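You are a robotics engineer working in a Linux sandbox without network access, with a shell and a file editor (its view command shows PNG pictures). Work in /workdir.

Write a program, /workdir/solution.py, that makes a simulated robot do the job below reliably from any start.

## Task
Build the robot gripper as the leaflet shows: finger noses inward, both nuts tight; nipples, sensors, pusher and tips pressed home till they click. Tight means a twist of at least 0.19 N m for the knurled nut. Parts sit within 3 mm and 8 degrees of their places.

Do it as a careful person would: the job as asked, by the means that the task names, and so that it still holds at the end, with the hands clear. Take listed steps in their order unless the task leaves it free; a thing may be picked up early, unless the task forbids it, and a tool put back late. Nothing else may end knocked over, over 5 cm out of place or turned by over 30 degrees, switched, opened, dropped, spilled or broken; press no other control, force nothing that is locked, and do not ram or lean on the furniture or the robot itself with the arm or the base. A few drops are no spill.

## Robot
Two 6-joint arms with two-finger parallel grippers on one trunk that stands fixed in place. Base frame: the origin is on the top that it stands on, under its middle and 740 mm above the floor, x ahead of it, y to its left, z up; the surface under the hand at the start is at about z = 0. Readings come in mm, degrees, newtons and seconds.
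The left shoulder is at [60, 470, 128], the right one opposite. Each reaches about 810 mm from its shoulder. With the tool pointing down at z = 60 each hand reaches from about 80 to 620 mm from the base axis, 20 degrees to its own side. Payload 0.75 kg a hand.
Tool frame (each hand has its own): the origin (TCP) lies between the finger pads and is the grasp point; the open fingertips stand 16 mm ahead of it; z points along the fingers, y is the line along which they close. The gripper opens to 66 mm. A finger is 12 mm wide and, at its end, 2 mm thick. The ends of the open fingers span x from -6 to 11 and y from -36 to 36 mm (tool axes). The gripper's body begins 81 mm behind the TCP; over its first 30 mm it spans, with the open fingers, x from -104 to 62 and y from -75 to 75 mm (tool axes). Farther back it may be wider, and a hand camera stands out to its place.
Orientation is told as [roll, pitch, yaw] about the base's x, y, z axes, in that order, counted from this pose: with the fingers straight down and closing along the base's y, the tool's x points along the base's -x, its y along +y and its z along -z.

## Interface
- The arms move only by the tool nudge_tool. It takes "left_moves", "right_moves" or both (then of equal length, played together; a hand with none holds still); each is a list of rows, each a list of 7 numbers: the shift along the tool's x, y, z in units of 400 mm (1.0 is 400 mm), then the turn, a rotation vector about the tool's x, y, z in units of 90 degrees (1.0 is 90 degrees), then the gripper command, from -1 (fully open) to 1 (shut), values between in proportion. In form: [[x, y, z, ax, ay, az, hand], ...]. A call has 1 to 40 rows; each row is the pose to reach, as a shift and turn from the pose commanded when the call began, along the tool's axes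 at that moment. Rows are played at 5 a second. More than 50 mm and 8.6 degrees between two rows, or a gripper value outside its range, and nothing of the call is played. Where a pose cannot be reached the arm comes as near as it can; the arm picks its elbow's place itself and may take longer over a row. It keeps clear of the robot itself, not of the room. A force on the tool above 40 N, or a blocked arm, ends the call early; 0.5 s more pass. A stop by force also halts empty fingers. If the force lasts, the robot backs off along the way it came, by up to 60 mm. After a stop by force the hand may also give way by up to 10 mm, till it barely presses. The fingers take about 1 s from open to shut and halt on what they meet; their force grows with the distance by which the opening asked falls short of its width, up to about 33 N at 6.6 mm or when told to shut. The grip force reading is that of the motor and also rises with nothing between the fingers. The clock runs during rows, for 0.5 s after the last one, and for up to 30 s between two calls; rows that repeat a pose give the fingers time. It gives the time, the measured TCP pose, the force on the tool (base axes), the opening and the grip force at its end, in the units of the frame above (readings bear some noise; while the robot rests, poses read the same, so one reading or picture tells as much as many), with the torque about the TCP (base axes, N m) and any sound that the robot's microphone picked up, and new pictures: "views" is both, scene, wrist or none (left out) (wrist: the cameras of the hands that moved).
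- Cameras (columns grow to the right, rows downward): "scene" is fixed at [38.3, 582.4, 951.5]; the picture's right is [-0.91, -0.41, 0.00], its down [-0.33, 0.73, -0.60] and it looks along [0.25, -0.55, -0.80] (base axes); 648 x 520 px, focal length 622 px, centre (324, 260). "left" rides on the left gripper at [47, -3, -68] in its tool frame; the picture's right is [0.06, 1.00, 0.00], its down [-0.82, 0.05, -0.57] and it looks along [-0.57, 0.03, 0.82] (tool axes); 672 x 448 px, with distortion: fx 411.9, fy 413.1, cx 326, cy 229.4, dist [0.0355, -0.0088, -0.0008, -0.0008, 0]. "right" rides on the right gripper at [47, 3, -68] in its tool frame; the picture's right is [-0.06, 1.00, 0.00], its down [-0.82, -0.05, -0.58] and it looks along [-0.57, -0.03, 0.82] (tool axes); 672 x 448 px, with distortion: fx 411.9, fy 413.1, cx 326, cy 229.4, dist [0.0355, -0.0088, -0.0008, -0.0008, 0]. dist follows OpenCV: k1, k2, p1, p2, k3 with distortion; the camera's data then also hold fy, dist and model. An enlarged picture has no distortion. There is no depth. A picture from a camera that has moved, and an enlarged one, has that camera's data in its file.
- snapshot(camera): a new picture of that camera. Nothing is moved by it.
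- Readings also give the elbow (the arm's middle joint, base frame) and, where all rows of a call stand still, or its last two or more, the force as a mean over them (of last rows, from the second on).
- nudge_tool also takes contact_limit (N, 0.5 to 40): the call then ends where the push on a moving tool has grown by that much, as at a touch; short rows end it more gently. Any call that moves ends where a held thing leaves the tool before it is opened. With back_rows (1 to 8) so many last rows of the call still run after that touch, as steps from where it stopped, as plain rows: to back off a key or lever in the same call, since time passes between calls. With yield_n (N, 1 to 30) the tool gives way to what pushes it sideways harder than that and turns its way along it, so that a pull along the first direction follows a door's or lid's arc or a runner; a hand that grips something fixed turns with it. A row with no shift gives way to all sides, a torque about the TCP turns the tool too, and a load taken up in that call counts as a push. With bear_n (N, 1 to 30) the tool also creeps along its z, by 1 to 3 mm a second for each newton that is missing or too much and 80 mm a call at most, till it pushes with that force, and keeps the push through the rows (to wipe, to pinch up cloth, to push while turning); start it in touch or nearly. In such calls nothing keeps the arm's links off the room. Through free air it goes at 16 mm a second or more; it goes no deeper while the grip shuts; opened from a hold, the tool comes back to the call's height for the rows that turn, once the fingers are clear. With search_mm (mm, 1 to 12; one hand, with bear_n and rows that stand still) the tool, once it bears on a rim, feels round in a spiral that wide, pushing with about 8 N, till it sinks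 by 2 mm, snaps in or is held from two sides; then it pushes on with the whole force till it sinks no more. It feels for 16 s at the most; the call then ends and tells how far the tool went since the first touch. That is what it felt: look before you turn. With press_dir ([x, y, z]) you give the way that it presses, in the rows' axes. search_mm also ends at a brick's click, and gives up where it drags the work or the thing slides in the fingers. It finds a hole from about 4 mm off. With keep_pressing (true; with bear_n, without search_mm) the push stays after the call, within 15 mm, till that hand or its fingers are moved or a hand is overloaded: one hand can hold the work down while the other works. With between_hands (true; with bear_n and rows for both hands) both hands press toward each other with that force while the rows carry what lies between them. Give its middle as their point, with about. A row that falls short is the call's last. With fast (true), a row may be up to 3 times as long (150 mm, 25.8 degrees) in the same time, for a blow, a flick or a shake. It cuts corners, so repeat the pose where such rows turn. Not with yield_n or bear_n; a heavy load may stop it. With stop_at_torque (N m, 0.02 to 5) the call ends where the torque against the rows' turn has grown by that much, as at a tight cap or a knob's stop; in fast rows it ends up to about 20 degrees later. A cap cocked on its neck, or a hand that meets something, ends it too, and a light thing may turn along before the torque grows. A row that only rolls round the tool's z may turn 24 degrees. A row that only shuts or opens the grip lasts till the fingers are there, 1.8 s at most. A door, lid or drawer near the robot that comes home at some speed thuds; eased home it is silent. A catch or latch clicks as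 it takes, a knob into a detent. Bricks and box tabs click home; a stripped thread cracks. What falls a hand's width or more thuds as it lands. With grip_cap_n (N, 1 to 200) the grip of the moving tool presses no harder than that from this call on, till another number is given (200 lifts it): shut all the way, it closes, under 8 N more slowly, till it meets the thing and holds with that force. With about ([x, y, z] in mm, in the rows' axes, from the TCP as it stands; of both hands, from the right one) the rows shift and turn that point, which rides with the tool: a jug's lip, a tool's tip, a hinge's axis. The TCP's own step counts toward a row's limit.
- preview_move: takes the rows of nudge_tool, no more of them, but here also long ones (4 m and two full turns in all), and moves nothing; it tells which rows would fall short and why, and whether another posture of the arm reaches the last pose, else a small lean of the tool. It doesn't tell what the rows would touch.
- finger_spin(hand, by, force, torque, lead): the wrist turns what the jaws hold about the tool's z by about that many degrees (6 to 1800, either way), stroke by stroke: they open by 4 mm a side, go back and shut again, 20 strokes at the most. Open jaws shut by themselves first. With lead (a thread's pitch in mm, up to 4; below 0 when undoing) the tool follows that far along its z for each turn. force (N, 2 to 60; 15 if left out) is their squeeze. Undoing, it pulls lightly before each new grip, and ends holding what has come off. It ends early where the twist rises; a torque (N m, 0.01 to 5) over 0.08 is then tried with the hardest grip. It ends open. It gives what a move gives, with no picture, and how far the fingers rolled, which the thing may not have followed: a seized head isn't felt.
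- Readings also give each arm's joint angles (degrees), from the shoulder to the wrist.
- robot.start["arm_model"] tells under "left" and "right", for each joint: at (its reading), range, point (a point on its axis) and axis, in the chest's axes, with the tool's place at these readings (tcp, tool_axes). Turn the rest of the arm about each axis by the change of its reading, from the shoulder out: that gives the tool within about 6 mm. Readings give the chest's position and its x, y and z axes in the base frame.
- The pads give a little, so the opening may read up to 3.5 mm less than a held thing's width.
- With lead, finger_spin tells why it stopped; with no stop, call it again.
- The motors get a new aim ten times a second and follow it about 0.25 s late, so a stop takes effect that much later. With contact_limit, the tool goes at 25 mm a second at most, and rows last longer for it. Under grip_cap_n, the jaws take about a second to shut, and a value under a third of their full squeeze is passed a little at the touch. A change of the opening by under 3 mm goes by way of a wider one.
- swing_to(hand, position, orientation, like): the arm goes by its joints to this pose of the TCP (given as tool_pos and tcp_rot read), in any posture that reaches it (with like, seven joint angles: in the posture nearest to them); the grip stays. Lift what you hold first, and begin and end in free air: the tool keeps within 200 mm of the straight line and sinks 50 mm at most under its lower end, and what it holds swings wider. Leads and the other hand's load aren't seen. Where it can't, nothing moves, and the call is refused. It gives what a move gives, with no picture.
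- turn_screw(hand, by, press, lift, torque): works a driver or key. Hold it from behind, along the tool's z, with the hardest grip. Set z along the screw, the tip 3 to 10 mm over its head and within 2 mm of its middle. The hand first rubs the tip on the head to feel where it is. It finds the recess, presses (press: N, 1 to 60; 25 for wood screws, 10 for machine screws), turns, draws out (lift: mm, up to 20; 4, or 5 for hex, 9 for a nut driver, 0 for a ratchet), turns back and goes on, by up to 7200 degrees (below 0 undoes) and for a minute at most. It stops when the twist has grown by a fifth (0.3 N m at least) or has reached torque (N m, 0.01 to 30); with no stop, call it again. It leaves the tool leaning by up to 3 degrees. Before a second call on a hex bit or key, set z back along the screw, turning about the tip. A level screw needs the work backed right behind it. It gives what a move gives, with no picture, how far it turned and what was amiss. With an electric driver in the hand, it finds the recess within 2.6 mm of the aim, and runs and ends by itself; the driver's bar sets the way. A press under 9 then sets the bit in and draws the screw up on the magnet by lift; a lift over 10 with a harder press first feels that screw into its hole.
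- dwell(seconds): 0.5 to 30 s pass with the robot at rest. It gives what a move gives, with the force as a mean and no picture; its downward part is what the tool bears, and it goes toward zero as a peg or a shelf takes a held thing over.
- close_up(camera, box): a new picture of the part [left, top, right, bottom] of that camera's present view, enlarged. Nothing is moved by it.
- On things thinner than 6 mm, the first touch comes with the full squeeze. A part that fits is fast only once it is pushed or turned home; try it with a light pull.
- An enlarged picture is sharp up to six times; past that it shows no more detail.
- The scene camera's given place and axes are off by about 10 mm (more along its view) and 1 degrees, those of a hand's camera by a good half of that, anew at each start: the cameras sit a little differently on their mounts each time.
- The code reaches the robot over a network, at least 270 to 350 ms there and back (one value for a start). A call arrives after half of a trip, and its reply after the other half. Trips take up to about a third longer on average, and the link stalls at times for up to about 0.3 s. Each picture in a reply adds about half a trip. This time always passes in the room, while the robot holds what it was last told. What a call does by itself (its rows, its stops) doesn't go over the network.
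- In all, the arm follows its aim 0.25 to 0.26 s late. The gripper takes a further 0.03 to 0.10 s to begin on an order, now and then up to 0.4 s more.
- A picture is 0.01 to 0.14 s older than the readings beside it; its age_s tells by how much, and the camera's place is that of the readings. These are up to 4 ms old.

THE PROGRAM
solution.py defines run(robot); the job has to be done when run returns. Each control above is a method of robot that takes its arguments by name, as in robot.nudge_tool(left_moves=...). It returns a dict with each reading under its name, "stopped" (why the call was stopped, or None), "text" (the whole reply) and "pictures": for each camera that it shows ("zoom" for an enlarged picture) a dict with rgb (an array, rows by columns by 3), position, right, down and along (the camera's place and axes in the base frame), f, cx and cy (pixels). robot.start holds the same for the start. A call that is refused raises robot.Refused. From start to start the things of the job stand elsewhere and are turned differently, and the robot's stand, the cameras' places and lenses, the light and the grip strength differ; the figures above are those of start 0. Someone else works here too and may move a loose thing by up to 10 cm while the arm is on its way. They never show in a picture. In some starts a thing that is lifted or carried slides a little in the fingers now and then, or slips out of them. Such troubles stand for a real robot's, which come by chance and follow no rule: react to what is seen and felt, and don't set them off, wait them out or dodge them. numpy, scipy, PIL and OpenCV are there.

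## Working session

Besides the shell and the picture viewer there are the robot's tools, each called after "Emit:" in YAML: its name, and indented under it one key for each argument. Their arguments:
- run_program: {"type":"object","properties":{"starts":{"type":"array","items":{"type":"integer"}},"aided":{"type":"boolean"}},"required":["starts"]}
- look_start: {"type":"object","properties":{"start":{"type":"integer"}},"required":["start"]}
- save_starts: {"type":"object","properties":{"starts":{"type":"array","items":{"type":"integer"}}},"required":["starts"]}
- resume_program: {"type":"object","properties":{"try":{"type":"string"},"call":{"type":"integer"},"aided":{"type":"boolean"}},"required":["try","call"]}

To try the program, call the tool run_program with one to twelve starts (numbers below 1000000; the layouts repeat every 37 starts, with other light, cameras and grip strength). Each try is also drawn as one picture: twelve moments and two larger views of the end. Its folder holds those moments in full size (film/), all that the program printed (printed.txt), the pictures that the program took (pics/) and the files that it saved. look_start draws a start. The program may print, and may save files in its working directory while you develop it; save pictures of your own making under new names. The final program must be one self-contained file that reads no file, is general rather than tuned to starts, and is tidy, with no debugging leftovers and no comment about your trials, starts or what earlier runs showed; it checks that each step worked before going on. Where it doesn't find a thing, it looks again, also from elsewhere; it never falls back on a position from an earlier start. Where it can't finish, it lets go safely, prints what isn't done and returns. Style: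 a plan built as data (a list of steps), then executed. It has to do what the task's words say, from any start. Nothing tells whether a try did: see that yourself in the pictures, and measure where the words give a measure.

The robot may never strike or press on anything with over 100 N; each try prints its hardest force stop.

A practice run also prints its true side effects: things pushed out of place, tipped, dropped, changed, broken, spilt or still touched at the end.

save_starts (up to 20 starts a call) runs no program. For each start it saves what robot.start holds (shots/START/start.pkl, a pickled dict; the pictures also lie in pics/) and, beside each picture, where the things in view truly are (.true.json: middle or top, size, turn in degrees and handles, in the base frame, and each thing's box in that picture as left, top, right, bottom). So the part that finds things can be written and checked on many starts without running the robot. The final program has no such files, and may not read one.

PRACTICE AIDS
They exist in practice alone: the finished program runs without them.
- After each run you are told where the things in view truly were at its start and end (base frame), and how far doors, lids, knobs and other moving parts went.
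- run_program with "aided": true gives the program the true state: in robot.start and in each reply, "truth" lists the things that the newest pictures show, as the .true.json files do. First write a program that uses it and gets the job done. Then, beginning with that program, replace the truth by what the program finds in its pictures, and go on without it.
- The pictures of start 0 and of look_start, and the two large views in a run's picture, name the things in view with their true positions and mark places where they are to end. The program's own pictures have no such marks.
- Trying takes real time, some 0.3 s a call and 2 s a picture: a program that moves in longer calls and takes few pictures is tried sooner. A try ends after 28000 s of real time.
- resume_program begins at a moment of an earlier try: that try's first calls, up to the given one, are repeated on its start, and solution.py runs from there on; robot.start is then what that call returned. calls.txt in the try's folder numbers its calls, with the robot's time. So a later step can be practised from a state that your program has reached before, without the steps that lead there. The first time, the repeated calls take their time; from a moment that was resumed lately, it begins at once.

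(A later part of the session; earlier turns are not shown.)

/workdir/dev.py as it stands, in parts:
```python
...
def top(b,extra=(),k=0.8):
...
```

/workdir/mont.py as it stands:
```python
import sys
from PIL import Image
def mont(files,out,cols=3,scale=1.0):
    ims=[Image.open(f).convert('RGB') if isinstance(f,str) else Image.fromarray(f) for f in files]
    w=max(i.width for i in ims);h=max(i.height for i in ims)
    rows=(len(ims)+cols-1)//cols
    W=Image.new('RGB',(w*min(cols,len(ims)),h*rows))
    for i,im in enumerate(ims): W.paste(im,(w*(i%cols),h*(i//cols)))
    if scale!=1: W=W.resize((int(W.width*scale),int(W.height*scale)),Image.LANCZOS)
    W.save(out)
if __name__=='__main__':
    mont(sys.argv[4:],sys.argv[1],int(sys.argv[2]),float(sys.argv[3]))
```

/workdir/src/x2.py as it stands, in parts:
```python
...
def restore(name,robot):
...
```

```bash
cd /workdir && sed -n 1,330p src/i_job.py
```

```text
# ---------------------------------------------------------------- handling parts

class Handler:
    """Takes, carries and sets down parts, with one arm at a time, and keeps the map up to date."""

    def __init__(self, arms, table):
        self.arms, self.table = arms, table
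        self.arm = arms[0]
        self.vain_searches = 0

    def in_view(self):
        """All that a picture may show: the things of the map and the held part."""
        arm = self.arm
        return self.table.everything + ([Thing(arm.part.kind, arm.body)] if arm.part else [])

    def aloft(self, tool):
        return self.arm.raised(tool, TRAVEL_HEIGHT - tool[2, 3])

    def room_at(self, tool):
        """The least distance from anything of the hand and its load at this pose."""
        arm = self.arm
        shapes = [(hand_shape(WIDEST), tool)] + ([(SHAPES[arm.part.kind], tool @ arm.held)] if arm.part else [])
        return min(gap_between(shape, place, self.table.everything) for shape, place in shapes)

    def travel(self, tool):
        """Rises and swings to high above the pose; draws the arm in if it would brush something."""
        arm = self.arm
        if arm.tool[2, 3] < TRAVEL_HEIGHT - 20:
            arm.glide(self.aloft(arm.tool), 35)
        goal = self.aloft(tool)
        way = np.linspace(arm.joints, arm.chain.readings_for(goal), 12)
        rooms = [self.room_at(arm.chain.true_tool(joints)) for joints in way]
        if min(rooms) < min(15, rooms[0], rooms[-1]):
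            log('    detour', np.round(rooms))
            for joints in way[0], way[-1]:
                arm.swing(arm.polar(290, -arm.sign * joints[0]))
        arm.swing(goal)

    def park(self):
        self.travel(self.arm.polar(*PARKED))

    def use(self, arm):
        if arm is not self.arm:
            self.park()
            self.arm = arm

    def look_round(self, spot, kinds):
        """Looks the table over, near the spot first, till no part of these kinds is missing."""
        def rank(view):
            arm, tool = view
            camera = tool @ arm.chain.mount
            middle = camera[:2, 3] - camera[:2, 2] * camera[2, 3] / camera[2, 2]
            return length(middle - spot) // 130, arm is not self.arm, length(middle - spot)

        views = sorted(((arm, arm.polar(*view)) for arm in self.arms if not arm.part for view in SURVEY), key=rank)
        for first in range(0, len(views), 4):
            shots = []
            for arm, tool in views[first:first + 4]:
                self.use(arm)
                arm.asked = WIDEST
                self.travel(tool)
                shots.append(arm.look())
            self.table.review(shots)
            log(N(), '   looked round', self.table.missing(self.table.counts), [(t.kind, t.spot.round(), round(lean_of(t.body))) for kind in kinds for t in self.table.of_kind(kind)])
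            if not self.table.missing(kinds):
                return
        self.vain_searches += 1

    def locate(self, thing):
        """Finds the thing from close by; it is struck from the map if it is not there."""
        shot = self.arm.look()
        match = shot.seek(thing.shape, shot.frame(thing), spread(2.5, 2.5, 0.4, 0.15, 0.15, 5),
                          shot.before(thing, self.in_view()))
        log(N(), '  seen', thing.kind, round(match.quality, 2), round(match.weakest, 2), len(match.points), twist_between(thing.place, shot.camera @ match.frame))
        if match.quality < 0.4 or thing.kind in LARGE and match.weakest < 0.58:
            self.table.things.remove(thing)
            raise Mishap(f"the {thing.kind} is not where it was")
        thing.place = levelled(shot.camera @ match.frame, thing.place[2, 3])

    def come_down(self, tool):
        """Lowers the open hand to the pose, and does so anew if it ends too far off."""
        arm = self.arm
        for attempt in range(3):
            if attempt:
                arm.glide(arm.raised(tool, 25))
            arm.glide(shifted(tool, UP * 6), 12)
            arm.steer(tool, PINCH)
            st(arm, 'at part', tool)
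            if abs(arm.miss(tool, PINCH)).max() < 2 + attempt:
                return
        raise Mishap("the hand does not get there")

    def pinch(self, thing, carry):
        self.use(carry.arm)
        arm = self.arm
        self.travel(thing.body @ carry.grasp)
        arm.asked = carry.width + 14
        arm.glide(arm.raised(thing.body @ carry.grasp, HOVER), views="wrist")
        self.table.failed_grasps.append(thing.body @ carry.grasp)
        self.locate(thing)
        self.come_down(thing.body @ carry.grasp)
        arm.set_jaws(0, grip_cap_n=6 if thing.kind == "ring" else 200)
        st(arm, 'shut', thing.body @ carry.grasp)
        if abs(arm.opening + 1 - carry.width) > 4:
            raise Mishap(f"the fingers missed the {thing.kind}")
        self.table.failed_grasps.pop()

    def grip(self, thing, carry):
        self.pinch(thing, carry)
        arm = self.arm
        self.table.things.remove(thing)
        arm.part, arm.gripped = thing, arm.opening
        arm.held = inverse(arm.tool) @ thing.body
        arm.held[1, 3] -= apply(arm.held @ carry.grasp, PINCH)[1]

    def pick(self, thing, carry):
        """Grips and lifts the thing; puts it straight back if it does not come up as it stood."""
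        self.grip(thing, carry)
        arm, tool = self.arm, self.arm.tool
        arm.load = WEIGHTS.get(thing.kind, 0.0)
        arm.glide(arm.raised(tool, HOVER), 12, views="wrist")
        if self.check_hold(arm.look()) < 0.35:
            self.come_down(tool)
            self.let_go()
            raise Mishap(f"the {thing.kind} hangs askew")

    def check_hold(self, shot):
        """Finds how the part sits in the fingers, where it may have slid; tells how sure that is."""
        arm, mount = self.arm, self.arm.chain.mount
        lever = retell(pose(-PINCH) @ arm.held)

        def fit(slide, slack):
            frame = inverse(mount) @ shifted(arm.held, -slide * arm.tool[2, :3])
            return shot.fit(SHAPES[arm.part.kind], frame, lever @ slack @ lever.T, (10, 6, 4, 2.5, 1.5))

        match = fit(0, spread(1, 0.4, 0.5, 1, 2, 1))
        slid = max((fit(slide, spread(2, 0.4, 1.5, 1, 5, 2)) for slide in (-6, -3, 0, 3, 6, 9)),
                   key=lambda option: option.evidence)
        log(N(), '  held', round(match.quality, 2), len(match.points), twist_between(arm.held, mount @ match.frame), *(['SLID', round(slid.quality, 2), len(slid.points), twist_between(arm.held, mount @ slid.frame)] if slid.quality > match.quality + 0.05 else []))
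        if slid.quality > match.quality + 0.08:
            match = slid
        arm.held = mount @ match.frame
        return match.quality

    def let_go(self, push=0.0):
        """Opens as wide as there is room, and lifts the hand off."""
        arm = self.arm
        arm.relax(push)
        roomy = gap_between(hand_shape(round(arm.opening) + 17), arm.tool, self.table.everything) > 3
        arm.part = None
        arm.set_jaws(arm.opening + (17 if roomy else 9))
        st(arm, 'open')
        arm.glide(arm.raised(arm.tool, HOVER), 12, views="wrist")

    def set_down(self, goal):
        arm = self.arm
        self.travel(goal.body @ inverse(arm.held))
        arm.glide(arm.raised(goal.body @ inverse(arm.held), HOVER), views="wrist")
        self.check_hold(arm.look())
        tool = goal.body @ inverse(arm.held)
        tool = shifted(tool, UP * max(-clearance(tool), 0))
        arm.glide(shifted(tool, UP * 5), 10)
        for _ in range(3):
            if arm.miss(tool, PINCH)[2] < -0.7:
                arm.steer(shifted(tool, -UP), PINCH, free=0.3)
                st(arm, 'on table', tool)
        if arm.miss(tool, PINCH)[2] < -6:
            self.table.things.append(replace(goal, kind="obstacle"))
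            raise Mishap(f"something lies where the {goal.kind} was to stand")
        self.table.things.append(goal)
        self.let_go()
        self.locate(goal)

    def put_away(self):
        """Sets the held part down on a bare spot, as it stood or lay before."""
        arm, part = self.arm, self.arm.part
        planner, grasp = Planner(self.table, part), inverse(arm.held)

        def cost(goal):
            strain = planner.strain(arm, goal.body @ grasp, round(arm.opening) + 9)
            return min(strain, 50 - arm.margin(goal.body @ grasp)) + length(goal.spot - part.spot) / 200

        self.set_down(min((goal for spot in [part.spot, *planner.free_spots(arm, arm)]
                           for stop in planner.turned(spot, part.shape, 15, 5) for goal in alike(stop)), key=cost))

    def make_room(self, thing, plan):
        """Moves a loose part aside that keeps plan(planner) from finding a carry; tells whether it did."""
        loose = [other for other in self.table.things if other.kind in HOLDS and other is not thing]
        carry = plan(Planner(self.table, thing, ignored=loose))
        claims = carry.claims(thing) if carry else []
        gaps = {other: gap_between(other.shape, other.place, claims) for other in loose}
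        for other in sorted(loose, key=gaps.get):
            aside = gaps[other] < 20 and Planner(self.table, other, claims=claims).aside(self.arms)
            if aside:
                log('##', N(), 'ASIDE', other.kind, other.spot.round(), aside.arm.side, aside.goal.spot)
                self.pick(other, aside)
                self.set_down(aside.goal)
                return True
        return False

    def free_hands(self):
        """Leaves both hands open and empty."""
        for arm in self.arms:
            if arm.part:
                self.use(arm)
                self.put_away()
            elif not arm.asked:
                arm.set_jaws(arm.opening + 10)

    def recover(self, kind):
        """After a mishap: frees the hands, and finds the flange and the parts of this kind anew."""
        spot = self.arm.tool[:2, 3]
        if self.table.missing(["flange"]) and any(arm.part for arm in self.arms):
            self.look_round(spot, ["flange"])
        self.free_hands()
        self.look_round(spot, [kind, "flange"])

    def withdraw(self):
        """Sets down what is still held, and takes the hands clear."""
        for _ in range(3):
            try:
                self.free_hands()
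                return self.park()
            except Mishap as mishap:
                print(f"withdraw: {mishap}")


# ---------------------------------------------------------------- building

TIGHT = 0.19  # N m


@dataclass(frozen=True)
class Step:
    """What to do, with which part, and its seat (x, y, z, yaw) on the flange.

    The part goes `depth` deep into or onto its `base`, and may have to click there.
    """
    action: str
    kind: str
    seat: tuple
    depth: float = 0.0
    base: str = "flange"
    clicks: bool = False


class Builder(Handler):
    """Puts the parts onto the flange."""

    def __init__(self, arms, table):
        super().__init__(arms, table)
        self.seat = self.target = None
        self.done = set()

    @property
    def stack(self):
        """The flange with all that is built onto it."""
        for thing in self.table.of_kind("flange"):
            return thing
        raise Mishap("the flange is not to be seen")

    def rebuild(self, step, seat):
        """Notes that the step's part sits at this pose on the flange or, given None, is not there."""
        before = self.table.built.members
        members = [(shape, frame) for shape, frame in before
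                   if shape is not SHAPES[step.kind] or length(frame[:2, 3] - step.seat[:2]) > 1]
        if seat is None:
            self.done -= {other for other in self.done if (other.kind, other.seat[0]) == (step.kind, step.seat[0])}
        else:
            members.append((SHAPES[step.kind], seat))
        self.table.counts[step.kind] -= len(members) - len(before)
        self.stack.shape = self.table.built = group(members)

    def see_stack(self, shot):
        """The pose of the flange as this shot shows it."""
        stack = self.stack
        match = shot.seek(stack.shape, shot.frame(stack), spread(2, 2, 0.5, 0.15, 0.15, 0.6),
                          shot.before(stack, self.in_view()))
        log(N(), '  stack', round(match.quality, 2), round(match.weakest, 2), len(match.points), twist_between(stack.place, shot.camera @ match.frame))
        if len(match.points) < 50:
            return None
        if match.quality < 0.4 or match.weakest < 0.28:
            self.table.things.remove(stack)
            raise Mishap("the flange is not where it was")
        stack.place = levelled(shot.camera @ match.frame)
        return shot.camera @ match.frame

    def member(self, shot, seen, kind, spot):
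        """The pose on the flange of the built part nearest to the spot, and all that may hide it."""
        members, frame = self.table.built.members, inverse(shot.camera) @ seen
        place = min((place for shape, place in members if shape is SHAPES[kind]),
                    key=lambda place: length(place[:3, 3] - spot))
        others = [(shape, frame @ other) for shape, other in members if other is not place]
        return place, others + shot.before(self.stack, self.in_view())

    def see_base(self, shot, seen, step, seat):
        """The seat as the play of the part that bears it has shifted it."""
        base, others = self.member(shot, seen, step.base, seat[:3, 3])
        frame, rock = inverse(shot.camera) @ seen, 40 / SHAPES[step.base].radius
        match = shot.seek(SHAPES[step.base], frame @ base, spread(1, 1, 0.2, rock, rock, rock), others)
        log(N(), '  base', round(match.quality, 2), len(match.points), twist_between(frame @ base, match.frame))
        if len(match.points) < 30 or match.quality < 0.55:
            return self.seat
        return inverse(frame) @ match.frame @ inverse(base) @ seat

    def see_seated(self, step):
        """How high over its seat the picture shows the step's part; it is struck off if it is not there."""
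        shot, shape = self.arm.look(), SHAPES[step.kind]
        seen = self.see_stack(shot)
        seen = self.stack.place if seen is None else seen
        place, others = self.member(shot, seen, step.kind, step.seat[:3])
        self.target = seen @ levelled(place, step.seat[2])
        frame = inverse(shot.camera) @ self.target
        match = max((shot.fit(shape, frame @ pose(UP * height), spread(0.3, 0.3, 1.5, 0.3, 0.3, 2), others=others)
                     for height in (0, 3, 6)), key=lambda option: option.quality)
        if step.base != "flange":
            in_play = shot.seek(shape, frame, spread(1.2, 1.2, 0.7, 1, 1, 3), others)
            log(N(), '    play', round(match.quality, 2), round(twist_between(frame, match.frame)[2], 1), round(in_play.quality, 2))
            match = in_play if in_play.quality > match.quality - 0.1 else match
        log(N(), '  seated', step.kind, round(match.quality, 2), len(match.points), twist_between(frame, match.frame))
        if match.quality < 0.35 and len(match.points) > 30:
            self.rebuild(step, None)
            raise Mishap(f"the {step.kind} is not in its place")
        return twist_between(frame, match.frame)[2]

    def aim(self, step, seat):
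        """Finds the held part and its seat in one picture."""
        shot = self.arm.look()
```

```bash
cd /workdir && sed -n 330,620p src/i_job.py; cat final_run.py
```

```text
        shot = self.arm.look()
        self.check_hold(shot)
        seen = self.see_stack(shot)
        if seen is not None:
            if step.base != "flange":
                self.seat = self.see_base(shot, seen, step, seat)
            entry = seen @ self.seat @ pose(UP * step.depth)
            self.target = levelled(entry, entry[2, 3] - step.depth)

    def tool_at(self, height):
        """The tool's pose with the held part so high over its seat."""
        return shifted(self.target, UP * height) @ inverse(self.arm.held)

    @property
    def offset(self):
        return self.arm.body[:3, 3] - self.target[:3, 3]

    def vantage(self):
        """A pose near the seat from which the camera sees the stack past a large held part."""
        arm, shot, stack = self.arm, self.arm.look(), self.stack
        load = [(SHAPES[arm.part.kind], inverse(arm.chain.mount) @ arm.held)]

        def merit(tool):
            if arm.margin(tool) < 0 or self.room_at(tool) < 15:
                return 0
            return len(shot.outline(stack.shape, inverse(tool @ arm.chain.mount) @ stack.place, load)[0])

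        return max((self.aloft(self.tool_at(0) @ pose((back, aside, 0)))
                    for back in (0, 60, 120) for aside in (0, -70, 70)), key=merit)

    def sink(self, step):
        """Lowers the lined-up part into its seat, feeling for the way; tells whether it is nearly home."""
        arm, point = self.arm, self.arm.held[:3, 3]
        arm.heard = ""
        for level, free in ((7, 0.6), (3, 0.4), (-4, 0)):
            arm.steer(self.tool_at(step.depth + level), point, free=free)
            st(arm, 'level %d' % level, self.tool_at(step.depth + level))
        if self.offset[2] > step.depth - 1 and length(self.offset[:2]) > 2:
            arm.steer(self.tool_at(step.depth + 2), point, free=0)
            st(arm, 'recentred', self.tool_at(step.depth + 2))
        for attempt in range(3):
            entered = max(step.depth - self.offset[2], 0)
            if entered < 2.5 and (entered > 1 or not attempt):
                arm.steer(self.tool_at(step.depth - entered - 1), point, rub=3.5, push=2, free=0)
                st(arm, 'rubbed', self.tool_at(step.depth))
        while 2.5 < self.offset[2] < step.depth - 2.5:
            before = self.offset[2]
            arm.steer(self.tool_at(max(before - 12, 0)), point, push=1, free=0)
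            st(arm, 'down', self.tool_at(0))
            if self.offset[2] > max(before - 3, 2.5):
                arm.steer(self.tool_at(self.offset[2] - 2), point, rub=2.5, push=4, free=0)
                st(arm, 'rubbed', self.tool_at(0))
                if self.offset[2] > before - 3:
                    break
        return self.offset[2] < min(step.depth - 2.5, 7) and length(self.offset[:2]) < 6

    def press_home(self, step):
        """Presses ever harder till the part clicks or, if it is not to click, is down; tells whether it is."""
        arm = self.arm
        for push in (8, 14, 20) if step.clicks else (3, 7):
            if arm.clicked:
                break
            arm.press(push, views="wrist")
            st(arm, 'pressed %d' % push, self.tool_at(0))
            self.check_hold(arm.look())
            if self.offset[2] < -7 and step.base == "finger":
                bases = [other for other in self.done if other.kind == step.base]
                self.rebuild(min(bases, key=lambda base: abs(base.seat[0] - step.seat[0])), None)
                raise Mishap(f"the {step.base} has come off")
            if not step.clicks and self.offset[2] < 2:
                return True
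        return arm.clicked

    def leave_seated(self, step, seat):
        """Lets go of the part; the step counts as done until a check says otherwise."""
        self.rebuild(step, seat)
        self.done.add(step)
        self.let_go(1.5 if step.clicks else 0.0)

    def press_again(self, step, seat):
        """Takes a new hold of a part that stands loose in its seat, and presses it home."""
        thing = Thing(step.kind, self.stack.place @ seat)
        self.rebuild(step, None)
        self.table.things.append(thing)
        planner = Planner(self.table, thing)
        carry = cheapest(planner.carry(arm, thing, [thing], HOVER, SLIGHT_LEANS) for arm in self.arms)
        if not carry:
            raise Mishap(f"the {step.kind} cannot be reached")
        carry.arm.heard = ""
        self.grip(thing, carry)
        self.press_home(step)
        self.leave_seated(step, seat)

    def insert(self, step, goal):
        arm = self.arm
        self.seat = seat = inverse(self.stack.place) @ goal.place
        self.target = goal.place
        if step.kind in LARGE:
            self.travel(self.vantage())
            self.aim(step, seat)
        self.travel(self.tool_at(0))
        for attempt in range(5):
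            for height in (60, 12):
                arm.glide(arm.raised(self.tool_at(0), step.depth + height), views="wrist")
                self.aim(step, seat)
            save('m', self)
            if self.sink(step) and (self.press_home(step) or attempt > 0 and step.kind in SMALL):
                break
            log('   NOT SEATED', self.offset)
            arm.glide(arm.raised(arm.tool, step.depth + 12 - self.offset[2]), 8)
        else:
            raise Mishap(f"the {step.kind} does not go in")
        log('   SEATED', attempt, self.offset)
        self.leave_seated(step, seat)
        height = self.see_seated(step)
        if step.clicks and not arm.clicked:
            log('   PRESS AGAIN', arm.heard)
            self.press_again(step, seat)
        if not (self.arm.clicked if step.clicks else height < 2.5):
            log('   LOOSE', height)
            self.rebuild(step, None)
            self.table.things.append(Thing(step.kind, shifted(self.stack.place @ seat, UP * max(height, 0))))

    def draw_in(self, step):
        """Drags the flange by the stud at this seat, if no hand could turn a nut there."""
        stack, stud = self.stack, np.array(step.seat[:3], float)

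        def plan(planner):
            return planner.toward_reach(self.arms, stud)

        far = min(length((apply(stack.place, stud) - arm.chain.shoulder)[:2]) for arm in self.arms) > EASY_REACH
        carry = far and plan(Planner(self.table, stack))
        if carry:
            log('##', N(), 'DRAG', carry.arm.side, twist_between(stack.place, carry.goal.place), carry.cost, 'lean', round(180 - lean_of(stack.body @ carry.grasp)))
            self.pinch(stack, carry)
            start = self.arm.tool
            self.arm.glide(carry.goal.place @ carry.grasp, 5)
            st(self.arm, 'dragged', carry.goal.place @ carry.grasp)
            stack.place = dragged(stack, stud, -self.arm.miss(start, PINCH) * (1, 1, 0)).place
            self.let_go()
            self.locate(stack)
        elif not (far and self.make_room(stack, plan)):
            self.done.add(step)

    def mount(self, step):
        """Moves a part one stage on: upright, into reach, or into its seat."""
        seats = alike(Thing(step.kind, self.stack.place @ flat_pose(*step.seat)))
        things = sorted(self.table.of_kind(step.kind),
                        key=lambda thing: lean_of(thing.body) + length(thing.spot - seats[0].spot) / 100)

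        def plan(planner):
            if planner.thing.shape is SHAPES[step.kind]:
                return planner.toward_seat(self.arms, seats, step.depth + 12)
            return planner.toward_upright(self.arms)

        for thing in things:
            carry = plan(Planner(self.table, thing))
            if carry:
                log('##', N(), step.kind, round(lean_of(thing.body)), thing.spot.round(), carry.arm.side, 'direct' if carry.goal in seats else carry.goal.spot, 'cost', round(carry.cost, 1), 'lean', round(180 - lean_of(thing.body @ carry.grasp)), 'joints', carry.arm.chain.joints(thing.body @ carry.grasp).round(), carry.arm.chain.joints(carry.goal.body @ carry.grasp).round())
                self.pick(thing, carry)
                return self.insert(step, carry.goal) if carry.goal in seats else self.set_down(carry.goal)
        if not any(self.make_room(thing, plan) for thing in things):
            raise Mishap(f"no {step.kind} is there to be taken")

    def grip_nut(self, step):
        """Takes a new grip on the nut; tells how high the nut still is."""
        arm, height = self.arm, self.see_seated(step)
        self.rebuild(step, shifted(flat_pose(*step.seat), UP * height))
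        tool = pose(self.target[:3, 3] + UP * (height + 26), tool_rotation(yaw_of(arm.tool[:3, :3] @ TOOL_DOWN)))
        tool = tool @ pose((-1.5, 0, 0))
        log('    miss', arm.miss(tool, PINCH))
        if length(arm.miss(tool, PINCH) * (1, 1, 0.5)) > 2:
            arm.glide(arm.raised(tool, 25))
            self.come_down(tool)
        arm.set_jaws(0, grip_cap_n=200)
        if abs(arm.opening - 24.5) > 3:
            raise Mishap("the fingers missed the nut")
        return height

    def free_rolls(self, arm, spot):
        """The widest run of tool poses over the spot through which the hand can roll freely."""
        bearing = np.degrees(np.arctan2(*(spot - arm.chain.shoulder)[1::-1]))
        tools = [pose(spot, tool_rotation(bearing - roll)) for roll in range(-140, 141, 10)]
        runs = itertools.groupby(tools, lambda tool: not arm.is_held_off(tool)
                                 and gap_between(hand_shape(40), tool, self.table.fixtures) > 12)
        return max((list(run) for free, run in runs if free), key=len, default=[])

    def wring(self, high, idle):
        """Turns the held nut on in short steps, till the fingers walk off it; yields its twist at each."""
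        arm, peak, start, firm = self.arm, 0.0, None, 0
        while arm.joints[5] < high - 10 and firm < 3:
            if peak < 0.09:
                start = arm.tool
            elif length(arm.miss(start, PINCH * UP)[:2]) > 3.5:
                return
            arm.roll(15 if peak < 0.09 else 4, 2)
            peak = max(peak, arm.twist - idle)
            firm += arm.twist - idle > 1.5 * TIGHT
            yield arm.twist - idle

    def tighten(self, step):
        """Runs the nut down in long strokes, then turns it in short steps till the twist is high."""
        spot = apply(self.stack.place, step.seat[:3]) + UP * 28
        self.use(min(self.arms, key=lambda arm: length(spot - arm.chain.shoulder)))
        arm, tools = self.arm, self.free_rolls(self.arm, spot)
        if len(tools) < 5:
            raise Mishap("there is no room to turn the nut")
        low, high = (arm.chain.readings_for(tool)[5] for tool in (tools[0], tools[-1]))
        log('##', N(), 'tighten', arm.side, low, high, arm.chain.joints(tools[0]).round())
        self.travel(tools[0])
        arm.asked = 40
        arm.glide(arm.raised(tools[0], HOVER))
        frictions, idle, rises, slips = [], [0.1], [0.0] * 3, 0
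        for _ in range(int(3500 / (high - low)) + 5):
            arm.set_jaws(40)
            arm.roll(low - arm.joints[5], views="wrist")
            frictions.append(abs(arm.twist))
            height = self.grip_nut(step)
            run = min((height - 1.0) * 360, high - arm.joints[5])
            if run > 15 and not slips:
                arm.roll(run, 2)
                idle.append(arm.twist)
                st(arm, 'ran %d %.2f' % (run, arm.twist))
            stroke = list(self.wring(high, np.median(idle)))
            log(N(), '  wrung', np.round(np.array(stroke) * 100).astype(int))
            rises = sorted(rises + stroke)
            slips += max(stroke, default=0) > TIGHT
            if rises[-3] > 1.5 * TIGHT or slips == 5:
                break
        log('   TIGHT', np.round(rises[-4:], 2), round(np.median(idle), 2), slips, arm.reply[arm.side + '_finger_force'])
        twist = rises[-3] + np.median(idle) - np.median(frictions)
        print(f"tighten nut: twist of {twist:.2f} N m")
        self.let_go()
        if twist > 1.2 * TIGHT and self.see_seated(step) < 2.5:
            self.done.add(step)


PLAN = [
    Step("draw_in", "flange", (-STUD_X, STACK_Y, 25, 0)),
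    Step("draw_in", "flange", (STUD_X, STACK_Y, 25, 0)),
    Step("mount", "sensor", (-63, PORT_Y, 4, 0), 10, clicks=True),
    Step("mount", "sensor", (63, PORT_Y, 4, 0), 10, clicks=True),
    Step("mount", "nipple", (-21, PORT_Y, 4, 30), 10, clicks=True),
    Step("mount", "nipple", (21, PORT_Y, 4, 30), 10, clicks=True),
    Step("mount", "ring", (0, STACK_Y, 14, 0), 8),
    Step("mount", "pin", (-DOWEL_X, STACK_Y, 3, 0), 11),
    Step("mount", "pin", (DOWEL_X, STACK_Y, 3, 0), 11),
    Step("mount", "housing", (0, STACK_Y, 14, 0), 60),
    Step("mount", "piston", (0, STACK_Y, 24, 0), 14, "housing"),
    Step("mount", "guide", (0, STACK_Y, 38, 0), 36),
    Step("mount", "slide", (-SLIDE_X, STACK_Y, 42, 0), 10, "guide"),
    Step("mount", "slide", (SLIDE_X, STACK_Y, 42, 0), 10, "guide"),
    Step("mount", "cover", (0, STACK_Y, 52, 0), 26),
    Step("mount", "pusher", (0, STACK_Y, 64, 0), 8, "piston", clicks=True),
    Step("mount", "nut", (-STUD_X, STACK_Y, 67, 0), 7),
    Step("tighten", "nut", (-STUD_X, STACK_Y, 61, 0)),
    Step("mount", "nut", (STUD_X, STACK_Y, 67, 0), 7),
    Step("tighten", "nut", (STUD_X, STACK_Y, 61, 0)),
    Step("mount", "finger", (-SLIDE_X, STACK_Y, 62, 0), 16, "slide"),
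    Step("mount", "finger", (SLIDE_X, STACK_Y, 62, 180), 16, "slide"),
    Step("mount", "tip", (FINGER_PIN_X - SLIDE_X, STACK_Y, 102, 0), 8, "finger", clicks=True),
    Step("mount", "tip", (SLIDE_X - FINGER_PIN_X, STACK_Y, 102, 0), 8, "finger", clicks=True),
]


def carry_out(builder, plan):
    """Works at the first step that is not done, and looks round after each mishap."""
    tries, troubled = Counter(), False
    while step := next((step for step in plan if step not in builder.done), None):
        tries[step] += 1
        if tries[step] > 14 or builder.vain_searches > 3:
            return
        begin(builder, step, tries[step])
        try:
            if troubled:
                builder.recover(step.kind)
                troubled = False
            getattr(builder, step.action)(step)
            truth_of(step) if step in builder.done else 0
        except Mishap as mishap:
            log('!!', N(), mishap, builder.arm.tool[:3, 3], builder.arm.reply["clock"])
            save('e', builder)
            print(f"{step.action} {step.kind}: {mishap}")
            troubled = True


def run(robot):
    arms = [Arm(robot, "left"), Arm(robot, "right")]
    try:
        builder = Builder(arms, survey(robot, arms))
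    except Mishap as mishap:
        print(f"Nothing is done; the table could not be looked over: {mishap}")
        return
    carry_out(builder, PLAN)
    builder.withdraw()
    undone = [f"{step.action} {step.kind}" for step in PLAN if step not in builder.done]
    print("Not done: " + ", ".join(undone) if undone else "The gripper is built.")
```

```bash
cd /workdir && cat src/f_arm.py; cat dev.py; cat mc.py
```

```text
# ---------------------------------------------------------------- moving an arm

TRAVEL_HEIGHT = 200.0
SAG = np.array([0.0, 0.15, 0.145, 1.0, 1.0, 1.0])  # degrees for one N m of the arm's own weight
GIVE = np.array([0.27, 0.25, 0.3, 0.55, 0.55, 0.55])  # degrees that a joint yields to one N m more
ROW_UNITS = np.array([400, 400, 400, 90, 90, 90])
WIDEST = 66.0


class Mishap(Exception):
    """Something did not go as planned; the step has to be taken up again."""


class Arm:
    """One arm, told in true poses; it allows for the sag, the give and the friction of its joints."""

    def __init__(self, robot, side):
        self.robot, self.side = robot, side
        self.sign = 1 if side == "left" else -1
        mount = inverse(self._read_tool(robot.start)) @ camera_pose(robot.start["pictures"][side])
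        self.chain = TrueChain((60, 470 * self.sign, 128), mount)
        self.asked, self.gripped, self.load = WIDEST, 0.0, 0.0
        self.part = self.held = None
        self.ways = np.zeros(6)
        self.heard = ""
        self._note(robot.start)
        self.aim = self.joints

    def _read_tool(self, reply):
        rotation = Rotation.from_euler("xyz", reply[self.side + "_tcp_rot"], degrees=True)
        return pose(reply[self.side + "_tool_pos"], rotation.as_matrix() @ TOOL_DOWN)

    def _note(self, reply):
        read = self._read_tool(reply)
        self.reply = reply
        self.joints = self.chain.joints(read)
        self.opening = reply[self.side + "_opening"]
        self.twist = -read[:3, 2] @ reply[self.side + "_ft_torque"]
        self.heard += reply.get("heard") or ""

    def _check(self, reply):
        self._note(reply)
        if self.reply["stopped"]:
            self.aim = self.joints
        if self.opening < self.gripped - 3.5:
            self.part, self.gripped, self.load = None, 0.0, 0.0
            raise Mishap("the part slipped out of the fingers")
        if self.reply["stopped"]:
            raise Mishap(self.reply["stopped"])

    def _send(self, twists, **options):
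        grip = float(np.clip(1 - 2 * self.asked / WIDEST, -1, 1))
        rows = [(twist / ROW_UNITS).tolist() + [grip] for twist in twists]
        try:
            self._check(self.robot.nudge_tool(**{self.side + "_moves": rows}, **options))
        except self.robot.Refused as refusal:
            raise Mishap(f"a move was refused ({refusal})") from None

    @property
    def tool(self):
        return self.chain.true_tool(self.joints)

    @property
    def body(self):
        """Where the held part is."""
        return self.tool @ self.held

    @property
    def clicked(self):
        """Whether a part was heard to click home, and not to come loose after that."""
        return self.heard.rfind("snap") > self.heard.rfind("pop")

    def polar(self, radius, bearing, yaw=0.0, lean=0.0, height=235.0):
        """A pose told from the shoulder, with angles counted toward the other arm."""
        place = self.chain.shoulder + turn((0, 0, -self.sign * bearing)) @ (radius, 0, 0)
        return pose((*place[:2], height), tool_rotation(-self.sign * (bearing + yaw), lean))

    def margin(self, tool):
        """How many degrees the tightest joint has to spare at this pose."""
        joints = self.chain.readings_for(tool)
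        return min((joints - JOINT_LOW).min(), (JOINT_HIGH - joints).min())

    def crowding(self, tool):
        """How deep the hand is in the zones round the trunk and its own mount where it may be held off."""
        hand = apply(tool, (0, 0, -50))[:2]
        return max(135 - length(hand), 195 - length(hand - self.chain.shoulder[:2]), 0)

    def is_held_off(self, tool):
        """Whether the robot would keep the hand from this pose to guard its own body."""
        if not self.crowding(tool):
            return False
        twist = twist_between(self.chain.tool(self.aim), self.chain.tool(self.chain.readings_for(tool)))
        reply = self.robot.preview_move(**{self.side + "_moves": [(twist / ROW_UNITS).tolist() + [0.0]]})
        return "no clear posture" in reply["text"]

    def raised(self, tool, height):
        """The pose so much higher; it slants off the arm's mount, and draws in and tilts as the reach asks."""
        height, inward = max(height, 0), (self.chain.shoulder - tool[:3, 3]) * (1, 1, 0)
        tool = shifted(tool, UP * height - unit(inward) * np.clip(165 - length(inward), 0, 0.6 * height))
        while self.chain.readings_for(tool)[2] < JOINT_LOW[2] + 2:
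            tool = shifted(tool, 2 * unit(inward))
        return self.chain.true_tool(self.chain.readings_for(tool).clip(JOINT_LOW - 3, JOINT_HIGH + 3))

    def lead(self, joints, push=0.0):
        """How far the aim has to be ahead of joints that go on their ways and push down so hard."""
        weight = self.chain.weight(joints)
        friction = np.array([0.3, 0.17 + 0.083 * abs(weight[1]), 0.45, 0.1, 0.06, 0.25])
        borne = (push - self.load) * self.chain.levers(joints)[:, 2]
        return friction * self.ways - SAG * weight - GIVE * borne

    def swing(self, tool):
        """Goes to the pose by the joints; row by row, if the robot finds no way itself."""
        joints = self.chain.readings_for(tool)
        self.ways = np.sign(joints - self.joints)
        aim = joints + self.lead(joints)
        goal = self.chain.tool(aim)
        angles = Rotation.from_matrix(goal[:3, :3] @ TOOL_DOWN).as_euler("xyz", degrees=True)
        like = np.insert(aim * (-self.sign, 1, 1, -self.sign, 1, -self.sign), 2, 0)
        try:
            self._check(self.robot.swing_to(hand=self.side, position=goal[:3, 3].tolist(),
                                            orientation=angles.tolist(), like=like.tolist()))
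            self.aim = aim + self.joints - joints
        except self.robot.Refused:
            log(N(), 'SWING REFUSED', self.joints, joints)
            way = np.linspace(self.joints, joints, int(abs(joints - self.joints).sum() / 4) + 2)
            for first in range(1, len(way), 25):
                self.play(way[first:first + 25])

    def play(self, path, push=0.0, free=1.0, **options):
        """Plays a row for each set of joint readings.

        Of what the joints miss in the end, the share `free` is laid to the arm and the rest to a touch.
        """
        start, last, twists = self.chain.tool(self.aim), self.joints, [np.zeros(6)]
        for index, joints in enumerate(path):
            moving = abs(joints - last) > 0.03
            self.ways = np.where(moving, np.sign(joints - last), self.ways)
            last = np.where(moving, joints, last)
            if push:
                self.ways[1:3] = 1
            aim = joints + self.lead(joints, push * min((index + 1) / min(len(path), 4), 1))
            twist = twist_between(start, self.chain.tool(aim))
            step = twist - twists[-1]
            count = int(max(length(step[:3]) / 48, length(step[3:]) / 8)) + 1
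            twists += list(np.linspace(twists[-1], twist, count + 1)[1:])
        self._send(twists[1:], **options)
        self.aim = aim + free * (self.joints - path[-1])

    def glide(self, tool, step=25.0, **options):
        """A straight move through free air."""
        start = self.tool
        twist = twist_between(start, tool)
        count = min(int(max(length(twist[:3]) / step, length(twist[3:]) / 6)) + 1, 30)
        path = [self.chain.readings_for(nudged(start, twist * (index + 1) / count))
                for index in range(count)]
        self.play(path + path[-1:], **options)

    def miss(self, tool, point):
        return apply(tool, point) - apply(self.tool, point)

    def steer(self, tool, point, rub=0.0, **options):
        """A short move of the tool's point, then a spiral of radius `rub` made by the wrist.

        The wrist also does the work of heavy joints that would have to turn back.
        """
        wanted = np.r_[self.miss(tool, point), turn_vector(tool @ inverse(self.tool))]
        if length(wanted[:3]) > 30 or length(wanted[3:]) > 12:
            raise Mishap("the hand does not get there")
        true = self.chain.joints(self.tool)
        _, points, axes = self.chain.walk(true)
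        slopes = np.c_[np.cross(axes, apply(self.tool, point) - points) * RAD, axes].T
        care = np.array([1, 1, 0.4, 1, 1, 1])
        onward = np.r_[self.ways[:3], 0, 0, 0]
        for bounds in (np.where(onward > 0, 0, -20), np.where(onward < 0, 0, 20)), (-20, 20):
            best = lsq_linear(slopes * care[:, None], wanted * care, bounds, method="bvls")
            if best.cost < 0.6:
                break
        goal = self.joints + best.x
        path = list(np.linspace(self.joints, goal, int(length(wanted[:3]) / 4) + 3)[1:])
        for row in np.arange(1, 6.5 * rub):
            circling = np.array([np.cos(0.9 * row), np.sin(0.9 * row), 0.35 * np.sin(0.55 * row)])
            wrist = np.linalg.solve(slopes[FLAT, 3:], circling * (1 + row / 6.5 * (1 - 1 / rub)))
            path.append(goal + np.r_[0, 0, 0, wrist])
        self.play(path + [goal] * bool(rub), **options)

    def press(self, push, **options):
        """Pushes straight down on what the hand or its load touches."""
        self.ways = np.zeros(6)
        self.play([self.joints] * 6, push, free=0, **options)

    def relax(self, push):
        """Takes all but this push off the hand, so that it stays where it is when the fingers open."""
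        self.ways, self.load = np.zeros(6), 0.0
        self.play([self.joints] * 2, push, free=0)

    def roll(self, by, rests=0, **options):
        """Turns the last joint alone."""
        count = int(abs(by) / 20) + 1
        angles = np.r_[np.arange(1, count + 1) * by / count, [by] * rests]
        self._send(np.outer(angles, (0, 0, 0, 0, 0, 1)), **options)
        self.ways[5] = np.sign(by)
        self.aim = self.aim + (0, 0, 0, 0, 0, by)

    def set_jaws(self, opening, **options):
        self.asked, self.gripped = opening, 0.0
        self._send([np.zeros(6)], **options)

    def look(self):
        if self.side not in self.reply["pictures"]:
            self._send([np.zeros(6)], views="wrist")
        return Shot(self.reply["pictures"][self.side], self.chain, self.joints, self.opening)
import json,glob,pickle,os,sys
from PIL import Image
for f in sorted(glob.glob('/workdir/src/[a-w]_*.py')): exec(compile(open(f).read(),f,'exec'))
from mont import mont
np.set_printoptions(precision=2,suppress=True,linewidth=170)
def load(png):
    png=glob.glob(png)[0]
    d=json.load(open(png[:-4]+'.json')); d['rgb']=np.array(Image.open(png).convert('RGB'))
    return d
def campose(d):
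    M=np.array([d['right'],d['down'],d['along']]).T
    u,s,v=np.linalg.svd(M)
    return pose(d['position'],u@v)
def truth(png):
    return json.load(open(glob.glob(png)[0][:-4]+'.true.json'))['things']
def draw(pic,items,scale=1,crop=False,size=None):
    im=cv2.resize(np.uint8(pic.smooth),None,fx=scale,fy=scale,interpolation=cv2.INTER_CUBIC).copy(); allp=[]
    for it in items:
        sh,T=it[:2]
        m=pic.match(sh,T,1.5,[o[:2] for o in items if o is not it])
        px=pic.project(apply(T,m.points)); e=m.errors(T); allp+=list(px)
        for p,ee,c in zip(px,e,m.clear):
            col=(0,255,0) if abs(ee)<0.8 and c>0.2 else (255,0,0)
            cv2.circle(im,tuple((((p+.5)*scale-.5)*16).astype(int)),12,col,-1,cv2.LINE_AA,4)
        if len(it)>2 and len(px): cv2.putText(im,it[2],tuple((px.min(0)*scale).astype(int)),0,0.4,(255,255,0),1)
    if crop and allp:
        a=np.array(allp)*scale; lo=np.maximum(a.min(0)-20,0).astype(int); hi=(a.max(0)+20).astype(int)
        im=im[lo[1]:hi[1],lo[0]:hi[0]]
    if size:
        k=size/max(im.shape[:2]); im=cv2.resize(im,None,fx=k,fy=k,interpolation=cv2.INTER_AREA)
    return im
exec(open('/workdir/src/x2.py').read())
def rundir(d): return glob.glob(f'/workdir/runs/{d}' if '_' in d else f'/workdir/runs/{d}*')[0]
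def calls(d,lo=0,hi=10**6):
    out=[];f=open(rundir(d)+'/calls.pkl','rb')
    while True:
        try: c=pickle.load(f)
        except Exception: return out
        if c[0]>hi: return out
        if c[0]>=lo:
            for p in c[3]['pictures'].values():
                if np.ndim(p['rgb'])<3: p['rgb']=cv2.imdecode(p['rgb'],1)
            out.append(c)
class Replay:
    def __init__(s,d,start): s.c=calls(d,0,70);s.i=0;s.start=pickle.load(open(f'/workdir/shots/{start}/start.pkl','rb'));s.Refused=KeyError
    def __getattr__(s,name):
        def call(**k):
            n,nm,kk,r=s.c[s.i];s.i+=1;assert nm==name,(n,nm,name);return r
        return call
def shots_of(d,b,lo=0,hi=10**6):
    out={}
    for n,name,k,r in calls(d,lo,hi):
        for a in b.arms:
            if a.side in r['pictures'] and a.side+'_tool_pos' in r:
                a._note(r);out[n]=a.look()
    return out
log=print
def top(b,extra=(),k=0.8):
    im=np.full((int(800*k),int(1200*k),3),255,np.uint8)
    P=lambda p:np.int32(np.c_[(600-np.atleast_2d(p)[:,1])*k,(700-np.atleast_2d(p)[:,0])*k])
    for a in b.arms:
        for r in (580,): cv2.circle(im,tuple(P(a.chain.shoulder)[0].tolist()),int(r*k),(200,200,255),1)
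    for t in list(b.table.everything)+list(extra):
        for s in t.shape.solids: cv2.polylines(im,[cv2.convexHull(P(apply(t.place,s)))],True,(255,0,0) if any(t is e for e in extra) else (0,0,0),1)
        cv2.putText(im,t.kind,tuple((P(t.spot)[0]+(8,-8)).tolist()),0,0.4,(0,120,0),1)
    return im
from dev import *
import random,time
log=lambda *a:0
seed=int(sys.argv[1]);random.seed(seed);rng=np.random.default_rng(seed)
def held_off(s,t):
    hand=apply(t,(0,0,-50))[:2]
    return length(hand)<100 or length(hand-s.chain.shoulder[:2])<148
Arm.is_held_off=held_off
files=[f for r in ('037','045','046') for f in glob.glob(f'runs/{r}_*/s*.pkl')]
res=[]
for it in range(int(sys.argv[2])):
    f=random.choice(files);b=restore(f,None)
    step=next((s for s in PLAN if s not in b.done),None)
    if not step or step.action!='mount' or not b.table.of_kind(step.kind) or not b.table.of_kind('flange'): continue
    th=random.choice(b.table.of_kind(step.kind));b.table.things.remove(th)
    for _ in range(50):
        sh=SHAPES[th.kind] if th.kind in LARGE or rng.random()<0.35 else random.choice(rests(th.kind))
        a=rng.random()*6.28;p=th.spot+rng.uniform(10,90)*np.array([np.cos(a),np.sin(a)])
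        new=Thing(th.kind,flat_pose(*p,0,rng.uniform(-180,180) if th.kind not in LARGE else yaw_of(th.place)+rng.uniform(-20,20)),sh)
        if gap_between(sh,new.place,b.table.everything)>1: break
    else: continue
    b.table.things.append(new);seats=alike(Thing(step.kind,b.stack.place@flat_pose(*step.seat)));t=time.time();trail=[];ok=False
    g0=gap_between(sh,new.place,[x for x in b.table.everything if x is not new]);first=new
    for n in range(8):
        pl=Planner(b.table,new)
        c=pl.toward_seat(b.arms,seats,step.depth+12) if new.shape is SHAPES[new.kind] else pl.toward_upright(b.arms)
        trail.append((round(lean_of(new.body)),*new.spot.round()))
        if not c: break
        if c.goal in seats: ok=True;break
        b.table.things.remove(new);new=c.goal
        if lean_of(new.body)<35: new=Thing(new.kind,flat_pose(*new.spot,0,yaw_of(new.body)))
        b.table.things.append(new)
    near=min((x for x in b.table.everything if x is not new),key=lambda x:gap_between(sh,first.place,[x])).kind
    print('OK ' if ok else 'BAD',th.kind,len(trail),trail[:3],'gap',round(g0),near,round(time.time()-t),f,flush=True)
```

```bash
cd /workdir && ls runs/056_start53/*.pkl | head -60 | tr '\n' ' '; grep -n -B3 -A12 '!!' runs/056_start53/log.txt | head -60 | cut -c1-220; cat > q.py <<'E'
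from dev import *
import glob
f=sorted(glob.glob('runs/056_start53/e*.pkl'),key=lambda s:int(s.split('/e')[1][:-4]))[1]
print(f)
b=restore(f,None)
cv2.imwrite('/tmp/a.png',top(b))
E
python3 q.py
```

```text
runs/056_start53/calls.pkl runs/056_start53/e314.pkl runs/056_start53/e355.pkl runs/056_start53/e395.pkl runs/056_start53/e435.pkl runs/056_start53/e475.pkl runs/056_start53/e516.pkl runs/056_start53/e557.pkl runs/056_start53/e598.pkl runs/056_start53/e639.pkl runs/056_start53/e680.pkl runs/056_start53/e721.pkl runs/056_start53/e762.pkl runs/056_start53/e803.pkl runs/056_start53/e844.pkl runs/056_start53/m111.pkl runs/056_start53/m129.pkl runs/056_start53/m165.pkl runs/056_start53/m204.pkl runs/056_start53/m267.pkl runs/056_start53/m303.pkl runs/056_start53/m76.pkl runs/056_start53/s118.pkl runs/056_start53/s137.pkl runs/056_start53/s153.pkl runs/056_start53/s173.pkl runs/056_start53/s189.pkl runs/056_start53/s212.pkl runs/056_start53/s275.pkl runs/056_start53/s291.pkl runs/056_start53/s311.pkl runs/056_start53/s314.pkl runs/056_start53/s355.pkl runs/056_start53/s395.pkl runs/056_start53/s435.pkl runs/056_start53/s475.pkl runs/056_start53/s516.pkl runs/056_start53/s557.pkl runs/056_start53/s598.pkl runs/056_start53/s63.pkl runs/056_start53/s639.pkl runs/056_start53/s680.pkl runs/056_start53/s721.pkl runs/056_start53/s762.pkl runs/056_start53/s803.pkl runs/056_start53/s83.pkl runs/056_start53/s99.pkl 191-## 311 housing 0 [446. 96.] left direct cost 2.0 lean 0 joints [-44. 43. 62. 0. 75. 42.] [-61. 11. 113. 0. 56. 8.]
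192-314 TRUTH odd housing [490. 36. 12.] yaw -83.0 tilt 0
193-314 seen housing 0.14 0.09 408 [-2.54 -7.28 0.05 0.01 -0.01 -4.48]
194:!! 314 the housing is not where it was [444.02 93.28 66.14] 563.0
195-=== STEP 9 mount housing try 2 call 314 t 563.0
196-317 TRUTH odd housing [503. 17. 12.] yaw -83.0 tilt 0
197-323 looked round [] [('housing', array([502., 15.]), 0), ('flange', array([255., 161.]), 0)]
198:!! 355 no housing is there to be taken [352.82 141.82 234.66] 577.6
199-=== STEP 9 mount housing try 3 call 355 t 577.6
200-363 looked round [] [('housing', array([502., 15.]), 0), ('flange', array([255., 161.]), 0)]
201:!! 395 no housing is there to be taken [404.73 230.19 234.05] 606.1
202-=== STEP 9 mount housing try 4 call 395 t 606.1
203-403 looked round [] [('housing', array([502., 15.]), 0), ('flange', array([255., 161.]), 0)]
204:!! 435 no housing is there to be taken [298.34 124.72 233.66] 635.2
205-=== STEP 9 mount housing try 5 call 435 t 635.2
206-443 looked round [] [('housing', array([502., 15.]), 0), ('flange', array([255., 161.]), 0)]
207:!! 475 no housing is there to be taken [256.77 43.26 233.72] 665.0
208-=== STEP 9 mount housing try 6 call 475 t 665.0
209-484 looked round [] [('housing', array([502., 15.]), 0), ('flange', array([255., 161.]), 0)]
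210:!! 516 no housing is there to be taken [258.23 -42.55 234.58] 700.3
211-=== STEP 9 mount housing try 7 call 516 t 700.3
212-525 looked round [] [('housing', array([502., 15.]), 0), ('flange', array([255., 161.]), 0)]
213:!! 557 no housing is there to be taken [258.37 44.06 234.2 ] 734.2
214-=== STEP 9 mount housing try 8 call 557 t 734.2
215-566 looked round [] [('housing', array([502., 15.]), 0), ('flange', array([255., 161.]), 0)]
216:!! 598 no housing is there to be taken [258.63 -42.25 234.28] 768.8
217-=== STEP 9 mount housing try 9 call 598 t 768.8
218-607 looked round [] [('housing', array([502., 15.]), 0), ('flange', array([255., 161.]), 0)]
219:!! 639 no housing is there to be taken [258.48 43.45 234.12] 804.0
220-=== STEP 9 mount housing try 10 call 639 t 804.0
221-648 looked round [] [('housing', array([502., 15.]), 0), ('flange', array([255., 161.]), 0)]
222:!! 680 no housing is there to be taken [258.33 -42.96 234.18] 837.6
223-=== STEP 9 mount housing try 11 call 680 t 837.6
224-689 looked round [] [('housing', array([502., 15.]), 0), ('flange', array([255., 161.]), 0)]
225:!! 721 no housing is there to be taken [258.77 43.75 233.62] 871.6
226-=== STEP 9 mount housing try 12 call 721 t 871.6
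227-730 looked round [] [('housing', array([502., 15.]), 0), ('flange', array([255., 161.]), 0)]
228:!! 762 no housing is there to be taken [258.41 -43.34 234.59] 906.2
229-=== STEP 9 mount housing try 13 call 762 t 906.2
230-771 looked round [] [('housing', array([502., 15.]), 0), ('flange', array([255., 161.]), 0)]
231:!! 803 no housing is there to be taken [258.79 42.66 233.91] 940.1
232-=== STEP 9 mount housing try 14 call 803 t 940.1
233-812 looked round [] [('housing', array([502., 15.]), 0), ('flange', array([255., 161.]), 0)]
234:!! 844 no housing is there to be taken [258.42 -43.25 233.78] 975.3
235-FAILED [9, 10, 11, 12, 13, 14, 15, 16, 17, 18, 19, 20, 21, 22, 23]
runs/056_start53/e355.pkl
```

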